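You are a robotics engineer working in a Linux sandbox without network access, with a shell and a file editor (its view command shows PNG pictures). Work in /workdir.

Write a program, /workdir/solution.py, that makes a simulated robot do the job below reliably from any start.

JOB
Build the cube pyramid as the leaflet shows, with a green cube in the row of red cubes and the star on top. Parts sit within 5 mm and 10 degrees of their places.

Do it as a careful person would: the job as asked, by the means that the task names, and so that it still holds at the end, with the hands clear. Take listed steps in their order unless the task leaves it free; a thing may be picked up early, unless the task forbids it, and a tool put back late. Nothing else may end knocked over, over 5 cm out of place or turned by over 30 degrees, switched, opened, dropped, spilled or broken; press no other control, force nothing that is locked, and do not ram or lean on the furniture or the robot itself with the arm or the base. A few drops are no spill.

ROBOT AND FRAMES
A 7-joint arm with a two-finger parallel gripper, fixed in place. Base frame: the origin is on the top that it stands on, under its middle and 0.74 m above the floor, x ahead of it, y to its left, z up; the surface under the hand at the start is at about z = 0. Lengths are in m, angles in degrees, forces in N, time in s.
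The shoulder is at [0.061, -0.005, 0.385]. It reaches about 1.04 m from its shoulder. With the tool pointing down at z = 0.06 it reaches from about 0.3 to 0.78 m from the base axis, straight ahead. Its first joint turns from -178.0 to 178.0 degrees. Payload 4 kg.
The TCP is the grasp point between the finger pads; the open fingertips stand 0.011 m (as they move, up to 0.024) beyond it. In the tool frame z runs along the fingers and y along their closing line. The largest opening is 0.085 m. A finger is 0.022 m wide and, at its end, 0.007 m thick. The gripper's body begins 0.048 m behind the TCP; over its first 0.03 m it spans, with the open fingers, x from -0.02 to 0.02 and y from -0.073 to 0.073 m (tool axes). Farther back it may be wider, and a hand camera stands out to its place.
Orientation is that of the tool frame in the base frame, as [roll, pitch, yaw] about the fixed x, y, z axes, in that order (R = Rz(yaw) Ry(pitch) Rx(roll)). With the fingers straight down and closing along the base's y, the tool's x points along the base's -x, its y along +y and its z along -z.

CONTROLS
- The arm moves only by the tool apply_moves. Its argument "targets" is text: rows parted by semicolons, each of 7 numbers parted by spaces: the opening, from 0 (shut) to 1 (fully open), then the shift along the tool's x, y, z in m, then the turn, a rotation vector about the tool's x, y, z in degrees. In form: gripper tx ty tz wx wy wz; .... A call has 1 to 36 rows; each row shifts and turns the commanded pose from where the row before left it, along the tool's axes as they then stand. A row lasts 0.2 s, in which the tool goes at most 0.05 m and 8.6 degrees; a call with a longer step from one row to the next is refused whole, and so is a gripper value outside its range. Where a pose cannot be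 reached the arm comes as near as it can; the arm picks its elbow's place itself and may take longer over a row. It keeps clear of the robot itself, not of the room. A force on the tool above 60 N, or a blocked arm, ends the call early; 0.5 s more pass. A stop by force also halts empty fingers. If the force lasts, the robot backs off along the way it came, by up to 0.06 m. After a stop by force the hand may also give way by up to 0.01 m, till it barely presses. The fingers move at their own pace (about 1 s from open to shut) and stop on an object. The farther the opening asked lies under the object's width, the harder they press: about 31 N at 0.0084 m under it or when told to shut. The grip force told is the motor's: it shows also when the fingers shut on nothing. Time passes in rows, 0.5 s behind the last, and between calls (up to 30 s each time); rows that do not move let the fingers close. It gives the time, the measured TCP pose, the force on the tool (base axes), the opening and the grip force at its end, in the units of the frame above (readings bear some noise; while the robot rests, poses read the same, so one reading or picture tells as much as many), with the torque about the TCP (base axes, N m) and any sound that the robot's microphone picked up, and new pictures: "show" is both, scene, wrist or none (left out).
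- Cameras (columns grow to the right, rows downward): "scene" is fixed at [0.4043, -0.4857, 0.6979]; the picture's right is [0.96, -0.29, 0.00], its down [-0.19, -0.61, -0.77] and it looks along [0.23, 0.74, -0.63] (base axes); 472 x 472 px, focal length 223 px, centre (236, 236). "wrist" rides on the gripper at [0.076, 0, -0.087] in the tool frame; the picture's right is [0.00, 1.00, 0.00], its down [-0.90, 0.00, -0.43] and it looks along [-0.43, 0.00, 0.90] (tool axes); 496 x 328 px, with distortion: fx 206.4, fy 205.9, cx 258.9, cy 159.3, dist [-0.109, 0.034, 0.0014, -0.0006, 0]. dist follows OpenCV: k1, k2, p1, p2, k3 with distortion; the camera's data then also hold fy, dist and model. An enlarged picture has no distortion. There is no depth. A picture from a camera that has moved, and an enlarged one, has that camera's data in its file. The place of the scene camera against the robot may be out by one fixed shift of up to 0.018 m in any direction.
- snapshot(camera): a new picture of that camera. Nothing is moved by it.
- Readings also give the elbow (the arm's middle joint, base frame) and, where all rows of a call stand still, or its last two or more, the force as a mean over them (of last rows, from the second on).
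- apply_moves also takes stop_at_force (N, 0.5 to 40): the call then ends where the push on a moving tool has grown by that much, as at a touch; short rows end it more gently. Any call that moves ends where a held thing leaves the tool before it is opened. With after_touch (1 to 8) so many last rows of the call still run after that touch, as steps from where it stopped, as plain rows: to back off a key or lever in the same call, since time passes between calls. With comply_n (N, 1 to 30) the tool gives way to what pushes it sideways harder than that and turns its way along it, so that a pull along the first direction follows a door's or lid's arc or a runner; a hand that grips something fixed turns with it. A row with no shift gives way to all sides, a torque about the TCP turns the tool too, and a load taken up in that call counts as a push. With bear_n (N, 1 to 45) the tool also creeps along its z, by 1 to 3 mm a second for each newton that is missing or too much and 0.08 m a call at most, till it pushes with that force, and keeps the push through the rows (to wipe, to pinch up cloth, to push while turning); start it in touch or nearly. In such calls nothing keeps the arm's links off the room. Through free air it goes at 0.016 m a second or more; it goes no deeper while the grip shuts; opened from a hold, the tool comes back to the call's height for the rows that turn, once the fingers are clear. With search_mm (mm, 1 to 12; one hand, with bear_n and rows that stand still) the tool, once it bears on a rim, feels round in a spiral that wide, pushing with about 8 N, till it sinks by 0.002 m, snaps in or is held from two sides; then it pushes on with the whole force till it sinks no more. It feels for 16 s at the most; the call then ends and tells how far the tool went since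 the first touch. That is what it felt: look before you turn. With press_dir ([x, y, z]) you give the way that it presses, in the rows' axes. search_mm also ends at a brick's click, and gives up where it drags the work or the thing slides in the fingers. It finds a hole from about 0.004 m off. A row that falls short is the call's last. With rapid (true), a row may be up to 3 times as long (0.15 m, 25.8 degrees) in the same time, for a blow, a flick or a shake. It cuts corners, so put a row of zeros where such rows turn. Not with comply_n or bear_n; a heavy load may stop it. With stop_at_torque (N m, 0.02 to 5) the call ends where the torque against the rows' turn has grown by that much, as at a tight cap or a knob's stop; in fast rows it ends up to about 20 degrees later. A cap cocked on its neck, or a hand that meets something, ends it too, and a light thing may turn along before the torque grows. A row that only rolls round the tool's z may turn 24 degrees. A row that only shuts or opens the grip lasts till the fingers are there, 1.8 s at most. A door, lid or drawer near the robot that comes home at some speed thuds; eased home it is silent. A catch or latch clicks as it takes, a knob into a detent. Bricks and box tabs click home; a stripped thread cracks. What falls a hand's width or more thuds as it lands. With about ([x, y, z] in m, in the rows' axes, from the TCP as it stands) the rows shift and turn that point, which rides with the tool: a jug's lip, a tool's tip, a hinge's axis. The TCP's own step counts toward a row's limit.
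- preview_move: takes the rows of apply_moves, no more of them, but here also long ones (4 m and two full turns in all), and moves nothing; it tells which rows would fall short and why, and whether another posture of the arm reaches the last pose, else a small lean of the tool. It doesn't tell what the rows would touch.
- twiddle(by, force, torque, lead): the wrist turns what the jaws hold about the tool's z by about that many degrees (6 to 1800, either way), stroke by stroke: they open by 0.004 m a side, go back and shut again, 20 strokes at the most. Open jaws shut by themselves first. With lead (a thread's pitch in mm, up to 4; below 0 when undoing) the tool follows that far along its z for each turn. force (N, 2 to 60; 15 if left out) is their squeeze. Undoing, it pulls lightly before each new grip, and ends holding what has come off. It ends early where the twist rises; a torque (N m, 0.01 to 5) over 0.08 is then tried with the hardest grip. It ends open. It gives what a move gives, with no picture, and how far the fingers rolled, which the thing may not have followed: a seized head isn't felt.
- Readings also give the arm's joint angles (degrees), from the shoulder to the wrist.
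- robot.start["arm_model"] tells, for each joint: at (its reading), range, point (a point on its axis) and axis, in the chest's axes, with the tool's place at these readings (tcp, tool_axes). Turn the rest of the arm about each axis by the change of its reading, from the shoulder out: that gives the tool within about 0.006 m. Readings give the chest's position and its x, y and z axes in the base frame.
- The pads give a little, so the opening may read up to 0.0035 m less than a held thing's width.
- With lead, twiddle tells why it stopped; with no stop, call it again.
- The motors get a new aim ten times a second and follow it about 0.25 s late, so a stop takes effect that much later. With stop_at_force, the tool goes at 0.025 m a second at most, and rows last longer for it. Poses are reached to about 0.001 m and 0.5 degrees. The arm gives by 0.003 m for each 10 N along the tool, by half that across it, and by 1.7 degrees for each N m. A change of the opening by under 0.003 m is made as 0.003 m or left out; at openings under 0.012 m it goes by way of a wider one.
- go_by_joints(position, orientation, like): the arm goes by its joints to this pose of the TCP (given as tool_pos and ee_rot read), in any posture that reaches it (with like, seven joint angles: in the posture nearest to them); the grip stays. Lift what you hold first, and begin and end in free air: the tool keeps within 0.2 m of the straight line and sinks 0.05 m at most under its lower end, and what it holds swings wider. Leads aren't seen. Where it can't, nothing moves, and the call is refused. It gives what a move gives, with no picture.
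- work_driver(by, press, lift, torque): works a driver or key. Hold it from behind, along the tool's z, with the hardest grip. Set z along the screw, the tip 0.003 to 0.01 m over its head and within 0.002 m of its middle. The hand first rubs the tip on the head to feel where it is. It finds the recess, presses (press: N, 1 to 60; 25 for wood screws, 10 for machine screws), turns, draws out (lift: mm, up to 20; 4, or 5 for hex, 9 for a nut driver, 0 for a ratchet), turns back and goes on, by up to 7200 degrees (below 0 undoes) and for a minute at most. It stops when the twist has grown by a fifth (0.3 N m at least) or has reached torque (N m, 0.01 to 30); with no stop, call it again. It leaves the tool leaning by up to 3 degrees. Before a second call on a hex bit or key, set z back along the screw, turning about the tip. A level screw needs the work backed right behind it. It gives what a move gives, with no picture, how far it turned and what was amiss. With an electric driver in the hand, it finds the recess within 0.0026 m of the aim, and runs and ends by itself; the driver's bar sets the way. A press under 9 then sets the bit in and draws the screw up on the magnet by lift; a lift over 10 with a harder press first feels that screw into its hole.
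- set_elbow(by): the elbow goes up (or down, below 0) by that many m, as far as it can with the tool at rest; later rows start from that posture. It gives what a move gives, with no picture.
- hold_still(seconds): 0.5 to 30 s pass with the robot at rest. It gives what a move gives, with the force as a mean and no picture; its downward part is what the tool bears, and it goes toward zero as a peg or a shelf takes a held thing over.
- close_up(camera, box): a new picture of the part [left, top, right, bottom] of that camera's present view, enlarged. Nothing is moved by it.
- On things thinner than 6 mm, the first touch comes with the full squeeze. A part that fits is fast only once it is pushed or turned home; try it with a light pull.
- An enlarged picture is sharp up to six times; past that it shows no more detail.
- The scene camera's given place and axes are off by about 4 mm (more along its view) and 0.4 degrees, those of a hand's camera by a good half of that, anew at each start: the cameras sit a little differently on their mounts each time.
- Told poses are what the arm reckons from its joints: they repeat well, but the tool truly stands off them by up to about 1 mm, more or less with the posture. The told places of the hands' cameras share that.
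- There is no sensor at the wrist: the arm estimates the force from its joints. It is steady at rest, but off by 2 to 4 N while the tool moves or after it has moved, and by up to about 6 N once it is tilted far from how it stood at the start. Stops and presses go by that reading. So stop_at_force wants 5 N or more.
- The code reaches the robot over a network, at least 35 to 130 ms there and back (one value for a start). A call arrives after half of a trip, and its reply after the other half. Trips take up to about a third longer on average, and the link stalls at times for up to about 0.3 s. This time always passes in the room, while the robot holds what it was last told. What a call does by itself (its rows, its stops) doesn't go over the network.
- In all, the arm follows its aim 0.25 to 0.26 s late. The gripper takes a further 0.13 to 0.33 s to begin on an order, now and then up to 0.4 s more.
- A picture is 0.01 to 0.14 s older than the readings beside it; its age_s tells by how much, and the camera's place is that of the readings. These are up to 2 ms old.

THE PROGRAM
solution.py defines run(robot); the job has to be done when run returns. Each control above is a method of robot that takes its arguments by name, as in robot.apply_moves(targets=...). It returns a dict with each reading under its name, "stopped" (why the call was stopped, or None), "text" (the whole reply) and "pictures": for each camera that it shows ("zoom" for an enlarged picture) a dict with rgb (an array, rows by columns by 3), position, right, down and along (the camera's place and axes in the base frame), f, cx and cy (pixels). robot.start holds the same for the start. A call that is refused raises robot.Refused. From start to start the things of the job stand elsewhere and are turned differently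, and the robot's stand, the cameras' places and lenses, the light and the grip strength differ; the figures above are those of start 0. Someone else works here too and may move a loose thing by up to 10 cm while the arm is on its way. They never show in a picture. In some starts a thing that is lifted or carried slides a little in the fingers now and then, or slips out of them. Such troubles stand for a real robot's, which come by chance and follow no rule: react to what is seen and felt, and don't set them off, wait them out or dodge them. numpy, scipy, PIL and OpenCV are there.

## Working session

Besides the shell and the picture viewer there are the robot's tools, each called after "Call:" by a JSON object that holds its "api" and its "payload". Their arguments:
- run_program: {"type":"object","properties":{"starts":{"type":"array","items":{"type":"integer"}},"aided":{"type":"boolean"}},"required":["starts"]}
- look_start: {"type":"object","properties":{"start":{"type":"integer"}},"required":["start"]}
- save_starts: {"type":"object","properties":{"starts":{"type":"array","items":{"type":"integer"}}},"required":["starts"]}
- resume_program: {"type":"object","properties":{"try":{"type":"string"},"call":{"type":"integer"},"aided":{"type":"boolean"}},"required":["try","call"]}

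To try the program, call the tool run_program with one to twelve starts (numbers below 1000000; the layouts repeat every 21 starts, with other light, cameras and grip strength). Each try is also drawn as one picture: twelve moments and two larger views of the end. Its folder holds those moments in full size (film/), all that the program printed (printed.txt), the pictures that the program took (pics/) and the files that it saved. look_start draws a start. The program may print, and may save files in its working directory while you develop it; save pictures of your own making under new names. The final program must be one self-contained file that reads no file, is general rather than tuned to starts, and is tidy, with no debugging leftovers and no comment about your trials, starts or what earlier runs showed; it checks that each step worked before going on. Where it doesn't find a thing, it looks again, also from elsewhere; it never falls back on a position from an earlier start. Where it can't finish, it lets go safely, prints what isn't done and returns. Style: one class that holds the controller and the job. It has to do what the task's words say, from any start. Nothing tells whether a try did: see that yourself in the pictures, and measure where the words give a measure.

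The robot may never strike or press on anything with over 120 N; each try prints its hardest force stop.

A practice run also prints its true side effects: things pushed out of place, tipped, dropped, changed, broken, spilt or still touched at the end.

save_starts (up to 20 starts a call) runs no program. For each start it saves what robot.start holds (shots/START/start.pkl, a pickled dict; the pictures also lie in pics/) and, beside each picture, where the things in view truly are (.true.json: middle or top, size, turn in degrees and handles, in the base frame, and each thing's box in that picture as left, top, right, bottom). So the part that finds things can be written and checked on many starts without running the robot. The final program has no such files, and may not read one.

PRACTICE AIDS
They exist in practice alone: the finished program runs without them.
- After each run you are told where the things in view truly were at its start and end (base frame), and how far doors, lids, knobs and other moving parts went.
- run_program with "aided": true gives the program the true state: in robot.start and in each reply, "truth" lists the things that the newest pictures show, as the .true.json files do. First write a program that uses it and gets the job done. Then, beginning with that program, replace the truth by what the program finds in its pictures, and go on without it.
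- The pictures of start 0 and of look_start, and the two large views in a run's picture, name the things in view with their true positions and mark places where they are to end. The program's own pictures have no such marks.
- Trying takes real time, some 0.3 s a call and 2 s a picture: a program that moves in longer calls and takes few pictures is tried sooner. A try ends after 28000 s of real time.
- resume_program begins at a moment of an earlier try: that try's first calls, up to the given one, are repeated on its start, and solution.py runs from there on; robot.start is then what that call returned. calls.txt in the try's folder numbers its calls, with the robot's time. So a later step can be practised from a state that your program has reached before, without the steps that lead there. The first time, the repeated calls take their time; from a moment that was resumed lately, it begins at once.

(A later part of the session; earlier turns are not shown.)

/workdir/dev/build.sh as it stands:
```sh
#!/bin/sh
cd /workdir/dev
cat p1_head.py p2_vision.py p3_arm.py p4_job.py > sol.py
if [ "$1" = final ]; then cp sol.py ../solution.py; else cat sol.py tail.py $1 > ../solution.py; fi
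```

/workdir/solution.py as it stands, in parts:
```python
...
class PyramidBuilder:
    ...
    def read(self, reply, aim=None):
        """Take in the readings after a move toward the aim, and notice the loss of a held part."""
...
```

```bash
cd /workdir && sed -n 1,400p dev/p4_job.py
```

```text
class PyramidBuilder:
    """The controller and the job. A step that fails raises RuntimeError and is planned anew."""

    def __init__(self, robot):
        self.robot = robot
        self.slots = pyramid_slots()
        self.stand = None
        self.leaflet = None
        self.spots = []
        self.parts = []
        self.lost = 0
        self.review_due = False
        self.held = None
        self.opening = FULL_OPENING
        self.read(robot.start)
        self.mount = np.linalg.inv(self.tool) @ camera_pose(robot.start["pictures"]["wrist"])
        self.doubt = np.diag(np.r_[MOUNT_ERROR, FLAT] ** 2)

    # Moving

    def read(self, reply, aim=None):
        """Take in the readings after a move toward the aim, and notice the loss of a held part."""
        self.tool = pose_from(reply)
        self.aim = self.tool if aim is None or reply["stopped"] else aim
        self.width = reply["gripper_width"]
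        self.force = np.array(reply["contact_force"])
        self.joints = np.radians(reply["joint angles"])
        if self.held and self.width < self.held.hold.width - 0.006:
            self.held = None
            raise RuntimeError("the part slipped out of the fingers")

    def follow(self, poses, **options):
        """Move through closely spaced poses; tells whether nothing stopped the arm."""
        for first in range(0, len(poses), 36):
            batch = poses[first:first + 36]
            reply = self.robot.apply_moves(targets=row_text([self.aim, *batch], self.opening), **options)
            self.read(reply, batch[-1])
            if reply["stopped"]:
                return False
        return True

    def glide(self, poses):
        """Move through free air and come to rest; what the arm then misses by corrects the aim."""
        if not self.follow(poses + poses[-1:] * 2) or distance(self.tool, self.aim) > 0.008:
            raise RuntimeError("the arm was stopped on its way")
        self.aim = blend(self.aim, self.tool, 0.6)

    def move(self, goal):
        self.glide(steps_between(self.aim, goal, 0.025, np.radians(6)))

    def feel_toward(self, goal):
        """Move slowly, and no farther than to a touch; tells whether the way was free."""
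        start, line = self.aim[:3, 3], goal[:3, 3] - self.aim[:3, 3]
        stride = np.clip(np.linalg.norm(line) / 6, 0.002, 0.005)
        if self.follow(steps_between(self.aim, goal, stride, np.radians(2)), stop_at_force=TOUCH_FORCE):
            return True
        self.aim = make_pose(start + line * ((self.tool[:3, 3] - start) @ line) / (line @ line), goal[:3, :3])
        return False

    def settle(self, goal, tolerance):
        """Creep up on the goal until the held part's foot is that near it sideways, or touches."""
        foot, force = carry(self.held.grip, -self.held.shape.height / 2 * UP), self.force
        for attempt in range(8):
            miss = carry(goal, foot) - carry(self.tool, foot)
            if (np.linalg.norm(miss[:2]) < tolerance * (1 + attempt / 6) and abs(miss[2]) < 0.001
                    or np.linalg.norm(self.force - force) > 6):
                return
            self.move(goal)

    def set_opening(self, opening):
        self.opening = opening
        self.follow([self.aim])

    def can_follow(self, poses):
        """Whether the robot's own preview finds the poses in reach."""
        poses = poses[::-1][::len(poses) // 36 + 1][::-1]
        return "would fall short" not in self.robot.preview_move(
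            targets=row_text([self.aim, *poses], self.opening))

    def route_to(self, goal):
        """The poses of the lowest route to the goal that is clear and in reach, if there is one."""
        if abs(self.aim[2, 1]) > 0.1:
            return None
        start, end = tool_state(self.aim), tool_state(goal)
        roll = self.joints[6] + wrap(wrist_roll(self.aim) - self.joints[6])
        end[3] = start[3] + wrap(end[3] - wrist_roll(goal)) - wrap(start[3] - roll) + wrist_roll(goal) - roll
        hand, room = self.hand(), self.room(self.parts)
        ends = [(pose, clearance(pose, hand, room) - 0.003) for pose in (self.aim, goal)]
        for margin, route in itertools.product((0.015, 0.005), routes(start, end)):
            if all(clearance(pose, hand, room) > min(margin, *(gap + 0.2 * distance(pose, at) for at, gap in ends))
                   for pose in poses_along(route, 0.02, np.radians(5))):
                poses = poses_along(route, 0.04, np.radians(8)) + [goal]
                if self.can_follow(poses):
                    return poses
        return None

    def take_posture(self, joints):
        """Go to the joint angles, if the robot finds a way there."""
        tool = tool_at(self.robot.start, joints)
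        with contextlib.suppress(self.robot.Refused):
            reply = self.robot.go_by_joints(
                position=tool[:3, 3].tolist(), like=np.degrees(joints).tolist(),
                orientation=Rotation.from_matrix(tool[:3, :3]).as_euler("xyz", True).tolist())
            self.read(reply)
            if reply["stopped"]:
                raise RuntimeError("the arm was stopped on its way")

    def unwind(self):
        """Rise above everything and go by the joints, through a straight wrist, to the plain posture."""
        self.follow(steps_between(self.aim, shifted(self.aim, max(0.0, 0.38 - self.aim[2, 3]) * UP), 0.025, 1))
        self.aim = self.tool
        bearing = bearing_of((self.tool if self.stand is None else self.stand)[:3, 3])
        hand, room = self.hand(), self.room(self.parts)
        for elbow in np.radians([125, 105, 85]):
            straight = np.array([bearing, 0, 0, elbow, self.joints[4], 0, self.joints[6]])
            postures = [self.joints, straight, np.r_[bearing, PLAIN_POSTURE]]
            if all(separation(hand, tool_at(self.robot.start, joints), room) > 0.02
                   for joints in postures_along(postures, 0.1)):
                for joints in postures_along(postures, 1.2):
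                    self.take_posture(joints)
                return

    def travel(self, goal):
        """Go through free air to the goal; a wrist bent far back or a dead end calls for a new posture."""
        if self.joints[5] < 0 and np.hypot(*self.joints[4:6]) > 1.2:
            self.unwind()
        poses = self.route_to(goal)
        if poses is None:
            self.unwind()
            poses = self.route_to(goal)
        if poses is None:
            raise RuntimeError("there is no clear route")
        self.glide(poses)

    def hand(self):
        if self.held:
            return packed(hand_solids(self.width) + moved(self.held.shape.solids, self.held.grip))
        return packed(hand_solids(self.width) + finger_solids(self.opening))

    def fixtures(self):
        if self.leaflet is None:
            return []
        return moved(LEAFLET_ROOM, self.leaflet) + moved(STAND_SHAPE.solids, self.stand)

    def room(self, parts, solids=()):
        """What the arm has to keep clear of, with the given parts and further solids."""
        return packed([TABLE, *self.fixtures(), *solids_of(parts), *solids])

    # Seeing

    def look(self, box=None):
        """A view from the wrist camera, enlarged if a box is given."""
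        if box is None:
            view = make_view(self.robot.snapshot(camera="wrist")["pictures"]["wrist"])
        else:
            view = make_view(self.robot.close_up(camera="wrist", box=box)["pictures"]["zoom"])
        view.tool, view.pose = self.tool, self.tool @ self.mount
        view.hand = moved(finger_solids(self.width), self.tool)
        if self.held:
            self.measure_grip(view, box is not None)
            view.hand += moved(self.held.shape.solids, self.tool @ self.held.grip)
        return view

    def fuse(self, view, fit, spread, pose=None):
        """Correct the camera's mount and the stand's pose by the edges of a fit.

        The fit is of the stand, or of a held part that is at the pose to within the spread; the
        part's corrected pose is returned.
        """
        def model(values):
            mount, stand = self.mount @ twist_pose(values[:6]), self.stand @ twist_pose(values[6:12])
            view.pose = view.tool @ mount
            return mount, stand, (stand if pose is None else pose) @ twist_pose(values[12:])

        values, doubt = kalman_step(lambda values: edge_misses(view, fit, model(values)[2]),
                                    block_diag(self.doubt, np.diag(spread ** 2)))
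        self.doubt = doubt[:12, :12]
        self.mount, self.stand, pose = model(values)
        return pose

    def measure_grip(self, view, enlarged):
        """Find the held part in the view; it can slide between the pads and turn about them."""
        part, axis = self.held, np.abs(self.held.hold.axis)
        blockers = solids_of(self.parts)
        slides = sorted(itertools.product((0, 1, -1, 2, -2), (0, -1, 1, -2, -3, -4), (0, 1, -1, 2, -2)),
                        key=lambda slide: np.abs(slide).sum())
        starts = (shifted(self.tool @ part.grip, 0.004 * (x * self.tool[:3, 0] + z * UP))
                  @ twist_pose(np.r_[0, 0, 0, 0.2 * angle * axis]) for x, z, angle in slides)
        fit = best_fit(view, part.shape, starts, np.r_[0.003 - 0.0023 * axis, 0.008 + 0.09 * axis], 0.003, blockers)
        if fit.share < 0.5 or fit.count < 25:
            return
        gripped = self.tool @ part.gripped
        slide = np.linalg.inv(gripped) @ fit.pose
        if abs(slide[2, 3]) > 0.0025 or angle_between(gripped, fit.pose) > np.radians(4.5):
            part.gripped = np.linalg.inv(self.tool) @ fit.pose
            part.grip, part.slid = part.gripped, True
        elif enlarged:
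            spread = np.r_[0.003 - 0.0028 * axis, 0.004 + 0.02 * part.slid * axis]
            spread[2] = 0.002 if part.slid else 0.0006
            part.grip = np.linalg.inv(self.tool) @ self.fuse(view, fit, spread, gripped)

    def sight_stand(self, view):
        """Follow the tray's rim, which seems to shift a little with the arm's posture."""
        fit = fit_edges(view, STAND_SHAPE, self.stand, (0.001, 0.001, 0.001, 0, 0, 0.005), 0.002,
                        solids_of(self.parts))
        if fit.share > 0.7 and fit.count > 12:
            self.doubt[6:, 6:] += np.diag(POSTURE_ERROR ** 2)
            self.fuse(view, fit, READING_ERROR)

    def scenery(self):
        return ROBOT_BODY + moved([LEAFLET_CARD], self.leaflet) + moved(STAND_SHAPE.solids, self.stand)

    def observe(self, view):
        """Bring the list of parts up to date with what the view shows."""
        for part in sorted(self.parts, key=lambda part: distance(part.pose, view.pose)):
            self.track(view, part)
        clear = open_area(view, moved([LEAFLET_CARD], self.leaflet))
        least = 0.15 * (CUBE * view.f / view.pose[2, 3]) ** 2
        for colour in COLOUR_NAMES:
            known = clear & open_area(view, solids_of([part for part in self.parts if part.colour == colour]))
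            for blob in blobs((view.labels == colour) & known, least)[:12]:
                self.discover(view, blob, colour, known & (blob | (view.labels == 0)), 2)
        self.match_slots()

    def fit_part(self, view, shape, pose, reach, blockers):
        """Fit a part as resting on the table or in a row, unless a tilted or raised pose fits far better."""
        rests = resting_poses(shape) + [make_pose(slot.pose[2, 3] * UP) for slot in self.slots if slot.shape is shape]
        rest = min(rests, key=lambda rest: np.linalg.norm(rest[2] - pose[2]))
        flat = Record(share=-1.0)
        if abs(rest[2, 3] - pose[2, 3]) < 0.01 and rest[2, :3] @ pose[2, :3] > 0.9:
            level = flat_pose(*pose[:2, 3], 0, yaw_of(pose @ np.linalg.inv(rest))) @ rest
            flat = fit_edges(view, shape, level, FLAT, reach, blockers, rest[:3, :3].T)
        if flat.share > 0.65:
            return flat
        free = fit_edges(view, shape, pose, FREE, reach, blockers)
        free.pose = righted(shape, free.pose)
        clearly = rest[2, :3] @ free.pose[2, :3] < np.cos(np.radians(8))
        return free if flat.share < 0 or (free.share > 0.8 and (clearly or flat.share < 0.4)) else flat

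    def track(self, view, part):
        """Refine a part's pose if the view is a good one, and forget the part if it is not there."""
        span = distance(view.pose, part.pose)
        if span > max(FAR, part.span) or self.is_covered(part):
            return
        blockers = self.scenery() + solids_of(without(self.parts, part))
        sight, cover = colour_cover(view, part.shape, part.pose, part.colour, blockers)
        seated = any(part is slot.part for slot in self.slots)
        if seated:
            good_view = self.over_tray(view.tool[:3, 3]) and view.pose[2, 3] - part.pose[2, 3] > 0.87 * span
        else:
            good_view = span < max(NEAR, 0.9 * part.span)
        if sight < (0.5 if seated else 0.35) or (cover > 0.5 and not good_view):
            return
        fit = self.fit_part(view, part.shape, part.pose, 0.001 + 0.008 * part.span, blockers)
        if fit.share > 0.65 and colour_cover(view, part.shape, fit.pose, part.colour, blockers)[1] > 0.5:
            if fit.count > 20 and (seated or sight > 0.7 or part.span < NEAR):
                part.pose, part.span = fit.pose, span
        elif cover < 0.3 or (sight > 0.8 and fit.share < (0.4 if seated or span > NEAR else 0.65)):
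            self.parts = without(self.parts, part)
        self.match_slots()

    def guess_part(self, view, blob, colour, known):
        """The likeliest part behind a patch of colour, on the table or on the stand, if any."""
        middle = middle_of(blob)
        levels = [0.0] + [level for level in TRAY_FLOOR + CUBE * np.arange(len(ROWS) + 1)
                          if self.over_tray(on_level(view, middle, level + CUBE / 2)[0])
                          and level < max([TRAY_FLOOR] + [part.pose[2, 3] for part in self.parts]) + CUBE * 0.6]
        blockers = self.scenery() + solids_of(self.parts)
        best, likeliest = 0.0, None
        for shape, level in itertools.product((CUBE_SHAPE, STAR_SHAPE)[:1 + (colour == YELLOW)], levels):
            for index, rest in enumerate(shape.rests):
                yaws = np.arange(0, 2 * np.pi / (1 if index else shape.symmetry), np.radians(10))
                share, pose = match_outline(view, shape, blob, known, [shifted(rest, level * UP)], yaws)
                if share < 0.65 or not self.within_reach(pose):
                    continue
                span = distance(view.pose, pose)
                fit = self.fit_part(view, shape, pose, 0.002 + 0.006 * span, blockers)
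                sight, cover = colour_cover(view, shape, fit.pose, colour, blockers)
                merit = share + 0.3 * fit.share * (span < 0.4) - 0.05 * (level > 0) - 0.1 * (index > 0)
                if (merit > best and sight > 0.4 and cover > 0.6 and (fit.share > 0.55 or share > 0.8)
                        and all(distance(fit.pose, part.pose) > 0.8 * CUBE for part in self.parts)):
                    best = merit
                    likeliest = Record(colour=colour, shape=shape, pose=fit.pose,
                                       span=span if sight > 0.7 else max(span, 0.4))
        return likeliest

    def discover(self, view, blob, colour, known, splits):
        """Add the part that a patch of colour shows, or the several that it is made of."""
        part = self.guess_part(view, blob, colour, known)
        span = np.linalg.norm(on_level(view, middle_of(blob), CUBE / 2)[0] - view.pose[:3, 3])
        if part:
            self.parts.append(part)
        elif splits and 1.5 < blob.sum() / (CUBE * view.f / span) ** 2 < 8:
            for half in split_in_two(blob):
                self.discover(view, half, colour, known & (half | ~blob), splits - 1)

    def in_stand(self, point):
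        return carry(np.linalg.inv(self.stand), point)

    def over_tray(self, point):
        return (np.abs(self.in_stand(point)[:2]) < np.add(TRAY_OUTER, 0.008)).all()

    def within_reach(self, pose):
        return (np.linalg.norm((pose[:3, 3] - SHOULDER)[:2]) < 1.02
                and carry(np.linalg.inv(self.leaflet), pose[:3, 3])[1] < 0.2)

    def match_slots(self):
        """Note which part sits in each slot, well within the tolerance and on a sound base."""
        for slot in self.slots:
            seat = self.stand @ slot.pose
            slot.part = next((part for part in self.parts
                              if suits(part, slot) and all(below.part for below in slot.rests_on)
                              and distance(part.pose, seat) < (0.0046 if part is slot.part else 0.0036)
                              and any(angle_between(pose, seat) < np.radians(7)
                                      for pose in alike_poses(CUBE_SHAPE, part.pose))), None)

    def is_covered(self, part):
        return any(part is below.part for slot in self.slots if slot.part for below in slot.rests_on)

    def loose_parts(self):
        return without(self.parts, *(slot.part for slot in self.slots))

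    def parts_for(self, slot):
        return [part for part in self.loose_parts() if suits(part, slot)]

    def parts_amiss(self):
        """The parts that lie on the stand but not in a slot, the highest first."""
        return sorted((part for part in self.loose_parts()
                       if part.pose[2, 3] > TRAY_FLOOR and self.over_tray(part.pose[:3, 3])),
                      key=lambda part: -part.pose[2, 3])

    def missing(self):
        """How many of the job's parts are nowhere to be seen."""
        parts = self.parts + ([self.held] if self.held else [])
        return sum(sum(suits(part, slot) for part in parts) <= sum(suits(other, slot) for other in self.slots[:i])
                   for i, slot in enumerate(self.slots))

    # Getting to know the room

    def find_stand(self):
        """The stand's rough pose, from the fixed camera or from turning the hand's camera."""
        views = [make_view(self.robot.snapshot(camera="scene")["pictures"]["scene"]), self.look()]
        bearing = bearing_of(self.aim[:3, 3])
        self.move(shifted(self.aim, max(0.0, 0.33 - self.aim[2, 3]) * UP))
        for roll in np.radians([120, 40, -40, -120, 0]):
            share, stand = max(map(spot_stand, views), key=lambda match: match[0])
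            if share > 0.7:
                return stand
            self.travel(tool_pose((*(SHOULDER + 0.36 * turn("z", 0.7 * bearing) @ X)[:2], 0.36), bearing + roll))
            views = [self.look()]
        raise RuntimeError("the stand is not to be seen")

    def survey(self):
        """Find the stand, its front, the leaflet and the parts, and calibrate the camera."""
        stand = self.find_stand()
        bearing = bearing_of(stand[:3, 3])
        rolls = np.radians([105, 0, -105]) * np.sign(self.joints[6] or 1)
        views = []
        for roll in rolls:
            self.travel(tool_pose(stand[:3, 3] + 0.42 * UP, bearing + roll, 0.15))
            views.append(self.look())
        share, stand = max(map(spot_stand, views), key=lambda match: match[0])
        if share < 0.7:
            raise RuntimeError("the stand is not where it seemed to be")
        leaflet, share = fit_leaflet(views, stand)
        if share < 0.5:
            raise RuntimeError("the leaflet is not to be seen")
        if carry(np.linalg.inv(stand), leaflet[:3, 3])[1] < 0:
            stand = stand @ flat_pose(0, 0, 0, np.pi)
        self.stand, self.leaflet = stand, leaflet
        self.calibrate(bearing + rolls[::-1])
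        for view in views:
            view.pose = view.tool @ self.mount
            self.observe(view)
        self.search()
        self.choose_spots()

    def calibrate(self, headings):
        """Look at the tray's rim from close by, with the hand turned to each of the headings."""
        sightings = 0
        for heading, lean in zip(headings, (0.3, -0.1, 0.3)):
            self.travel(tool_pose(carry(self.stand, TRAY_RIM * UP), heading, lean) @ make_pose((-0.022, 0, -0.155)))
            view = self.look(AHEAD_BOX)
            fit = fit_stand(view, self.stand)
            if fit.share > 0.7:
                self.fuse(view, fit, READING_ERROR + POSTURE_ERROR)
                sightings += 1
        if sightings < 2:
            raise RuntimeError("the stand's rim is not clearly seen")
        self.doubt[6:, 6:] += np.diag(4 * POSTURE_ERROR ** 2)

    def look_closely(self, part):
        """Observe a part from as near and as steeply as the hand has room for, best along the row."""
        hand, room, bearing = self.hand(), self.room(self.parts), bearing_of(part.pose[:3, 3])
        rolls = [wrap(yaw_of(self.stand) - bearing, np.pi), *np.radians([0, 60, -60])]
        for back, lean, roll in itertools.product((0.1, 0.16, 0.25), np.radians([0, 20, -20, 40, 60]), rolls):
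            tool = tool_pose(part.pose[:3, 3], bearing + roll, lean) @ make_pose(-back * UP)
            if clearance(tool, hand, room) > 0.02:
```

```bash
cd /workdir && sed -n 400,780p dev/p4_job.py
```

```text
            if clearance(tool, hand, room) > 0.02:
                self.travel(tool)
                self.observe(self.look())
                return

    def search(self):
        """Look over the table from one place after another until all parts are known.

        From afar the star can pass for a cube, so a yellow part too many is looked at closely.
        """
        places = [self.in_stand(self.aim[:3, 3])[:2], (0, -0.05), (0.2, -0.05), (-0.2, -0.05), (0, -0.2),
                  (0.35, 0), (-0.35, 0)]
        for (along, across), roll in itertools.product(places, np.radians([70, -70])):
            for part in self.loose_parts():
                if part.colour == YELLOW and part.span > NEAR and sum(suits(other, part) for other in self.parts) > 1:
                    self.look_closely(part)
            if not self.missing():
                break
            point = carry(self.stand, np.array([along, min(across, 0.08), 0.36])) - SHOULDER
            point[:2] *= np.clip(np.linalg.norm(point[:2]), 0.36, 0.62) / np.linalg.norm(point[:2])
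            tool = tool_pose(SHOULDER + point, bearing_of(SHOULDER + point) + roll, 0.2)
            if clearance(tool, self.hand(), self.room(self.parts)) > 0.02:
                self.travel(tool)
                self.observe(self.look())
        self.lost = self.missing()

    def review(self):
        """Measure the pyramid's uncovered parts closely: after a mishap, and for the star's tight fit."""
        for slot in self.slots[::-1]:
            if slot.part and not self.is_covered(slot.part):
                slot.part.span = FAR
                self.look_closely(slot.part)
                self.observe(self.look(PART_BOX))
        self.review_due = False

    def choose_spots(self):
        """Places in reach, amid where the parts lie, to set a part down for a new grip."""
        patch = ConvexHull([pose[:2, 3] for pose in [self.stand, self.leaflet] + [part.pose for part in self.parts]])
        grid = carry(self.stand, np.array([(x, y, 0) for x in np.arange(-0.45, 0.46, 0.025)
                                           for y in np.arange(-0.3, 0.11, 0.025)]))
        self.spots = [spot for spot in grid
                      if (patch.equations @ np.r_[spot[:2], 1]).max() < 0.03
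                      and 0.28 < np.linalg.norm((spot - SHOULDER)[:2]) < 0.72 and bearing_of(spot) < 1.4
                      and (np.abs(self.in_stand(spot)[:2]) > (0.16, 0.095)).any()]

    # Planning

    def seat_for(self, slot, part, grasp):
        """The slot's pose on the stand, turned so that the hand has room to set the part there."""
        seats = [seat for seat in alike_poses(slot.shape, slot.pose) if abs(seat[1, :3] @ grasp.hold.axis) > 0.9]
        tools = [(self.stand @ seat @ np.linalg.inv(grasp.grip), seat) for seat in seats]
        room = self.room(without(self.parts, part))
        for tool, seat in sorted(tools, key=lambda pair: abs(wrist_roll(pair[0]))):
            if (abs(wrist_roll(tool)) < MOST_ROLL and tool[2, 2] < -0.9
                    and has_room(tool, grasp.hold.width + RELEASE, room)):
                return seat
        return None

    def free_spot(self):
        """Where to let the held part go, away from other parts, and the pose that it rests in then.

        It is upright and easy to take if the grip allows; otherwise it lies ready to be righted.
        """
        part, room = self.held, self.room(self.parts)

        def gap(spot):
            return min([0.11] + [np.linalg.norm((other.pose[:3, 3] - spot)[:2]) for other in self.parts])

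        def cost(spot):
            handy = (0.34 < np.linalg.norm((spot - SHOULDER)[:2]) < 0.65
                     and (np.abs(self.in_stand(spot)[:2]) > (0.19, 0.12)).any())
            return np.linalg.norm(spot - self.aim[:3, 3]) - 20 * gap(spot) - handy

        spots = sorted((spot for spot in self.spots if gap(spot) > 0.06), key=cost)[:60]
        ways = [(release, rest) for rest in resting_poses(part.shape)
                if (release := release_pose(part.shape, rest, part)) is not None]
        for (release, rest), roll, spot in itertools.product(ways, np.radians([0, 45, -45, 90, -90]), spots):
            place = flat_pose(*spot, bearing_of(spot) + roll - tool_state(self.tool_for(release))[3])
            placed = Record(shape=part.shape, pose=place @ rest)
            if has_room(self.tool_for(place @ release), part.hold.width + RELEASE, room) and (
                    not self.is_awkward(placed) if rest[2, 2] > 0.9 else self.righting_grasp(placed)):
                return place @ release, placed.pose
        raise RuntimeError("there is no free spot on the table")

    def is_awkward(self, part):
        """Whether the part would be hard to grip plainly once the pyramid stands."""
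        room = self.room([Record(shape=slot.shape, pose=self.stand @ slot.pose) for slot in self.slots[:-1]])
        return part.pose[2, 2] < 0.9 or not any(
            has_room(grasp.tool, grasp.opening, room) for grasp in grasp_choices(part, True))

    def grasps(self, part, plain, shift=0.0):
        """The grasps for which the hand has room, the best first, of a part where it is or that far on."""
        there = Record(shape=part.shape, pose=shifted(part.pose, shift))
        room = self.room(without(self.parts, part), moved(part.shape.plinth, there.pose))
        for grasp in grasp_choices(there, plain):
            if has_room(grasp.tool, grasp.opening, room):
                grasp.grip = grip_of(grasp)
                yield grasp

    def righting_grasp(self, part):
        """A grasp with which the part can be stood upright on the table, if there is one."""
        return next((grasp for grasp in self.grasps(part, False)
                     if release_pose(part.shape, part.shape.rests[0], grasp) is not None), None)

    def plan_grasp(self, part, slot):
        """A grasp with which the part can go into the slot or, without a slot, onto the table."""
        if slot is None:
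            return self.righting_grasp(part) or next(self.grasps(part, False), None)
        return next((grasp for grasp in self.grasps(part, True)
                     if self.seat_for(slot, part, grasp) is not None), None)

    def choose(self, slot):
        """The part to pick next, and the slot if it can go there directly; None if there is none.

        Parts that lie amiss on the stand come first, then those that are hard to grip. Where
        such a part or a wanted one can't be gripped, its neighbours are taken away.
        """
        loose = sorted(self.loose_parts(), key=lambda part: distance(part.pose, self.stand))
        awkward = self.parts_amiss()[:1] or list(filter(self.is_awkward, loose))
        wanted = [part for part in loose if suits(part, slot)]
        for parts in awkward, neighbours(loose, awkward), wanted, neighbours(loose, wanted):
            for goal, part in itertools.product((slot, None), parts):
                if (goal is None or suits(part, slot)) and self.plan_grasp(part, goal):
                    return part, goal
        return None

    def plan_shove(self, part):
        """A line of tool poses that pushes a part toward where it can be gripped, if there is one."""
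        others = without(self.parts, part)
        before, after = self.room(self.parts), self.room(others)

        def helps(way):
            return any(next(self.grasps(part, False, count * SHOVE * way), None) for count in (1, 2, 3))

        ways = filter(helps, free_ways(part, packed(ROBOT_BODY + self.fixtures() + solids_of(others))))
        return next((line for line in shove_choices(part, ways)
                     if has_room(line[0], 0.0, before) and all(has_room(tool, 0.0, after) for tool in line)), None)

    # Handling

    def pick(self, part, slot):
        """Go to the part, look at it again and lift it; nothing is gripped if it has gone."""
        for looks in range(3):
            grasp = self.plan_grasp(part, slot)
            if grasp is None:
                raise RuntimeError("there is no room to grip the part")
            standoff, self.opening = backed_off(grasp.tool), grasp.opening
            near = distance(standoff, self.aim) < 0.012 and angle_between(standoff, self.aim) < 0.2
            (self.move if near else self.travel)(standoff)
            if looks == 2 or (looks and near):
                break
            self.observe(self.look())
            part = next((other for other in self.parts_for(part) if distance(other.pose, part.pose) < 0.02), None)
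            if part is None:
                return
        if abs(self.width - self.opening) > 0.004:
            self.set_opening(grasp.opening)
        self.feel_toward(grasp.tool)
        if distance(self.tool, grasp.tool) < 0.003:
            self.set_opening(0.0)
            if abs(self.width - grasp.hold.width) < 0.0035:
                grasp.tool = make_pose(self.tool[:3, 3], grasp.tool[:3, :3])
                part.grip = part.gripped = grip_of(grasp)
                part.hold, part.slid = grasp.hold, False
                self.held, self.parts = part, without(self.parts, part)
            else:
                self.set_opening(grasp.opening)
        self.move(standoff)
        if not self.held:
            self.observe(self.look())
            raise RuntimeError("the grip failed")

    def shove(self, line):
        """Push with shut fingers along a line of tool poses, and see where the part is then."""
        self.opening = 0.0
        self.travel(backed_off(line[0]))
        if self.feel_toward(line[0]):
            self.feel_toward(line[-1])
        self.move(backed_off(self.aim))
        self.set_opening(FULL_OPENING)
        self.observe(self.look())

    def free_up(self, slot):
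        """Look closely at the parts for the slot and, if none can be gripped, push one clear."""
        for part in self.parts_for(slot):
            self.look_closely(part)
        if self.choose(slot):
            return
        for part in self.parts_for(slot):
            line = part.pose[2, 3] < TRAY_RIM and self.plan_shove(part)
            if line:
                self.shove(line)
                return
        raise RuntimeError(f"no part can be had for the {slot.name}")

    def tool_for(self, pose, rise=0.0):
        """The tool pose that holds the part that high above a pose."""
        return shifted(pose, rise * UP) @ np.linalg.inv(self.held.grip)

    def lower(self, pose, rise):
        """Take the held part straight down to that height above the pose; tells if it got there."""
        level = self.tool_for(pose, rise)[2, 3]
        self.feel_toward(shifted(self.aim, (level - self.tool[2, 3]) * UP))
        return self.tool[2, 3] < level + 0.0022

    def let_go(self, pose):
        """Open the fingers, draw back and see whether the part stands at the pose."""
        part, self.held = self.held, None
        part.pose, part.span = righted(part.shape, pose), 0.25
        self.parts.append(part)
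        self.set_opening(min(part.hold.width + RELEASE, FULL_OPENING))
        self.move(backed_off(self.aim))
        self.observe(self.look())

    def set_down(self):
        """Stand the held part on a free spot of the table."""
        release, rest = self.free_spot()
        self.travel(backed_off(self.tool_for(release)))
        self.observe(self.look())
        if any(distance(other.pose, rest) < 0.055 for other in self.parts):
            raise RuntimeError("the spot on the table is taken")
        self.look(HELD_BOX)
        goal = self.tool_for(release)
        self.move(backed_off(goal))
        self.feel_toward(goal)
        if self.tool[2, 3] > goal[2, 3] + 0.025:
            self.move(backed_off(goal))
            raise RuntimeError("the part met something above the table")
        self.let_go(rest)

    def set_down_here(self):
        """Lower the held part onto whatever is under it, and let it go there."""
        height = carry(self.tool @ self.held.grip, self.held.shape.corners)[:, 2].min()
        self.feel_toward(shifted(self.aim, -height * UP))
        self.let_go(self.tool @ self.held.grip)

    def spaced(self, slot, seat, gap):
        """The seat's place in the room, that far from its neighbours and the tray's ends.

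        The cubes in the tray close up toward its ends, which leaves room for the middle one.
        """
        if slot.shape is STAR_SHAPE:
            top, pose = slot.rests_on[0].part.pose, self.stand @ seat
            return flat_pose(*top[:2, 3], pose[2, 3], yaw_of(pose) + wrap(yaw_of(top) - yaw_of(pose), np.pi / 2))
        low, high = np.array([-1, 1]) * (TRAY_INNER[0] - CUBE / 2) - seat[0, 3]
        for part in self.parts:
            along, across, up = self.in_stand(part.pose[:3, 3]) - seat[:3, 3]
            if abs(up) < CUBE / 3 and abs(across) < CUBE / 2:
                low, high = (max(low, along + CUBE), high) if along < 0 else (low, min(high, along - CUBE))
        if high - low < -0.002 or low > 0.004 or high < -0.004:
            raise RuntimeError(f"the place of the {slot.name} is not free")
        wish = 0.0 if slot.rests_on else 0.001 * np.sign(seat[0, 3])
        shift = np.clip(wish, low + gap, high - gap) if high - low > 2 * gap else (low + high) / 2
        return self.stand @ shifted(seat, shift * X)

    def look_at_seat(self, slot):
        """See the held part, the stand and the parts around the slot in one picture."""
        view = self.look(HELD_BOX)
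        if not slot.rests_on:
            self.sight_stand(view)
        self.observe(view)
        if not all(below.part for below in slot.rests_on):
            raise RuntimeError(f"the {slot.name} has no sound base")

    def insert(self, slot, seat, start, end, nudges):
        """Line the held part up at one height over its seat and lower it to the other."""
        for nudge in nudges:
            self.look_at_seat(slot)
            entry = shifted(self.spaced(slot, seat, 0.003), turn("z", tool_state(self.aim)[3])[:, :2] @ nudge / 1000)
            self.settle(self.tool_for(entry, start), 0.0003 + 0.008 * start)
            if self.lower(entry, end):
                return
            self.move(shifted(self.aim, (self.tool_for(entry, start)[2, 3] - self.aim[2, 3]) * UP))
        raise RuntimeError(f"the {slot.name} does not go into its place")

    def place(self, slot, seat):
        """Bring the held part in from the side, line it up over its seat and lower it."""
        is_cube = slot.shape is CUBE_SHAPE
        hover = 0.015 + (CUBE if is_cube else slot.lip)
        side = np.sign(self.in_stand(self.aim[:3, 3])[1]) * Y
        self.travel(self.tool_for(self.stand @ shifted(seat, 0.06 * side), hover))
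        self.look_at_seat(slot)
        if self.seat_for(slot, self.held, self.held) is None:
            return
        self.move(self.tool_for(self.spaced(slot, seat, 0.003), hover))
        self.insert(slot, seat, hover, slot.lip + 0.003, GAP_NUDGES)
        if slot.lip:
            self.insert(slot, seat, slot.lip + 0.003, slot.lip - 0.004, TRAY_NUDGES if is_cube else SOCKET_NUDGES)
        goal = self.spaced(slot, seat, 0.001 if slot.rests_on else 0.0003)
        if is_cube:
            self.settle(self.tool_for(goal, 0.0025), 0.0007)
        self.lower(goal, -0.001)
        self.let_go(self.tool @ self.held.grip)
        self.review_due = slot is self.slots[-2]

    # The job

    def fill(self, slot):
        """One step toward filling the slot."""
        if self.held:
            ready = suits(self.held, slot) and not self.review_due and not self.parts_amiss()
            seat = self.seat_for(slot, self.held, self.held) if ready else None
            if seat is None:
                self.set_down()
            else:
                self.place(slot, seat)
            return
        if self.missing() > self.lost or not self.parts_for(slot):
            self.search()
        if self.review_due:
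            self.review()
        for slot in self.open_slots()[:1]:
            choice = self.choose(slot)
            if choice:
                self.pick(*choice)
            else:
                self.free_up(slot)

    def open_slots(self):
        return [slot for slot in self.slots if not slot.part]

    def inspect(self):
        """Take the hand clear of the pyramid and look at it once more, from the side."""
        for across in (-0.11, 0.11):
            tool = tool_pose(carry(self.stand, np.array([0, across, 0.37])), tool_state(self.aim)[3])
            if clearance(tool, self.hand(), self.room(self.parts)) > 0.03:
                self.travel(tool)
                break
        self.observe(self.look())

    def withdraw(self):
        """Draw the hand back from whatever it stands close to."""
        if distance(self.aim, self.tool) > 0.004:
            self.aim = self.tool
        if self.aim[2, 3] < 0.09 or (self.stand is not None and self.over_tray(self.aim[:3, 3])):
            self.move(backed_off(self.aim, 0.05))

    def attempt(self, *steps):
        """Take the steps in turn; tells whether all of them worked."""
        try:
            for step in steps:
                step()
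        except (RuntimeError, ValueError, self.robot.Refused) as trouble:
            print(f"Setback: {trouble}.")
            return False
        return True

    def advance(self):
        """Do what is next."""
        if not self.spots:
            self.survey()
        else:
            self.fill(self.open_slots()[0])
        if not self.open_slots():
            self.inspect()

    def give_up(self):
        """Let go of a held part as safely as can be, and tell what is not done."""
        for step in (self.set_down, self.set_down, self.set_down_here):
            if self.held and not self.attempt(step):
                self.attempt(self.withdraw)
        print("Not done:", ", ".join(slot.name for slot in self.open_slots()))

    def run(self):
        setbacks = 0
        for _ in range(MOST_STEPS):
            if not self.attempt(self.advance):
                setbacks += 1
                self.review_due = True
                self.attempt(self.withdraw)
            if not self.open_slots():
                print("The pyramid stands, with the star on top.")
                return
            if setbacks > MOST_SETBACKS:
                break
        self.give_up()


def run(robot):
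    PyramidBuilder(robot).run()
```

```bash
cd /workdir && dev/build.sh final && python3 dev/lint.py; cp solution.py dev/old/final_candidate_031.py; tail -8 solution.py; wc -l solution.py; grep -nE "truth|open\(|pickle|log" solution.py; python3 -c "import ast;ast.parse(open('solution.py').read())" && md5sum solution.py
```

```text
unused method __init__
unused fn run
1656 lines; >120: [] >110: 20
["# The leaflet's rows, from the bottom up and from left to right as seen from the front.", "# Coloured spots of the leaflet's print: colour, way right of its middle, way up from its foot.", "# Ways to grip: the TCP's shift from the part's middle along the tool's axes, and the spare opening.", '# Where a close fit is tried, jam after jam: ahead of the hand and to its left, in mm. The rounded', "# edge of the star's base makes it look a little farther from the camera than it is.", '# How far a pose may be off, along and about its own axes.', '# Geometry', '# Pictures', '# Arm and plans', '    # Moving', '    # Seeing', '    # Getting to know the room', '    # Planning', '    # Handling', '    # The job']
                return
            if setbacks > MOST_SETBACKS:
                break
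        self.give_up()


def run(robot):
    PyramidBuilder(robot).run()
1655 solution.py
baaf9ba429fa95a9ad87860593cdc753  solution.py
```

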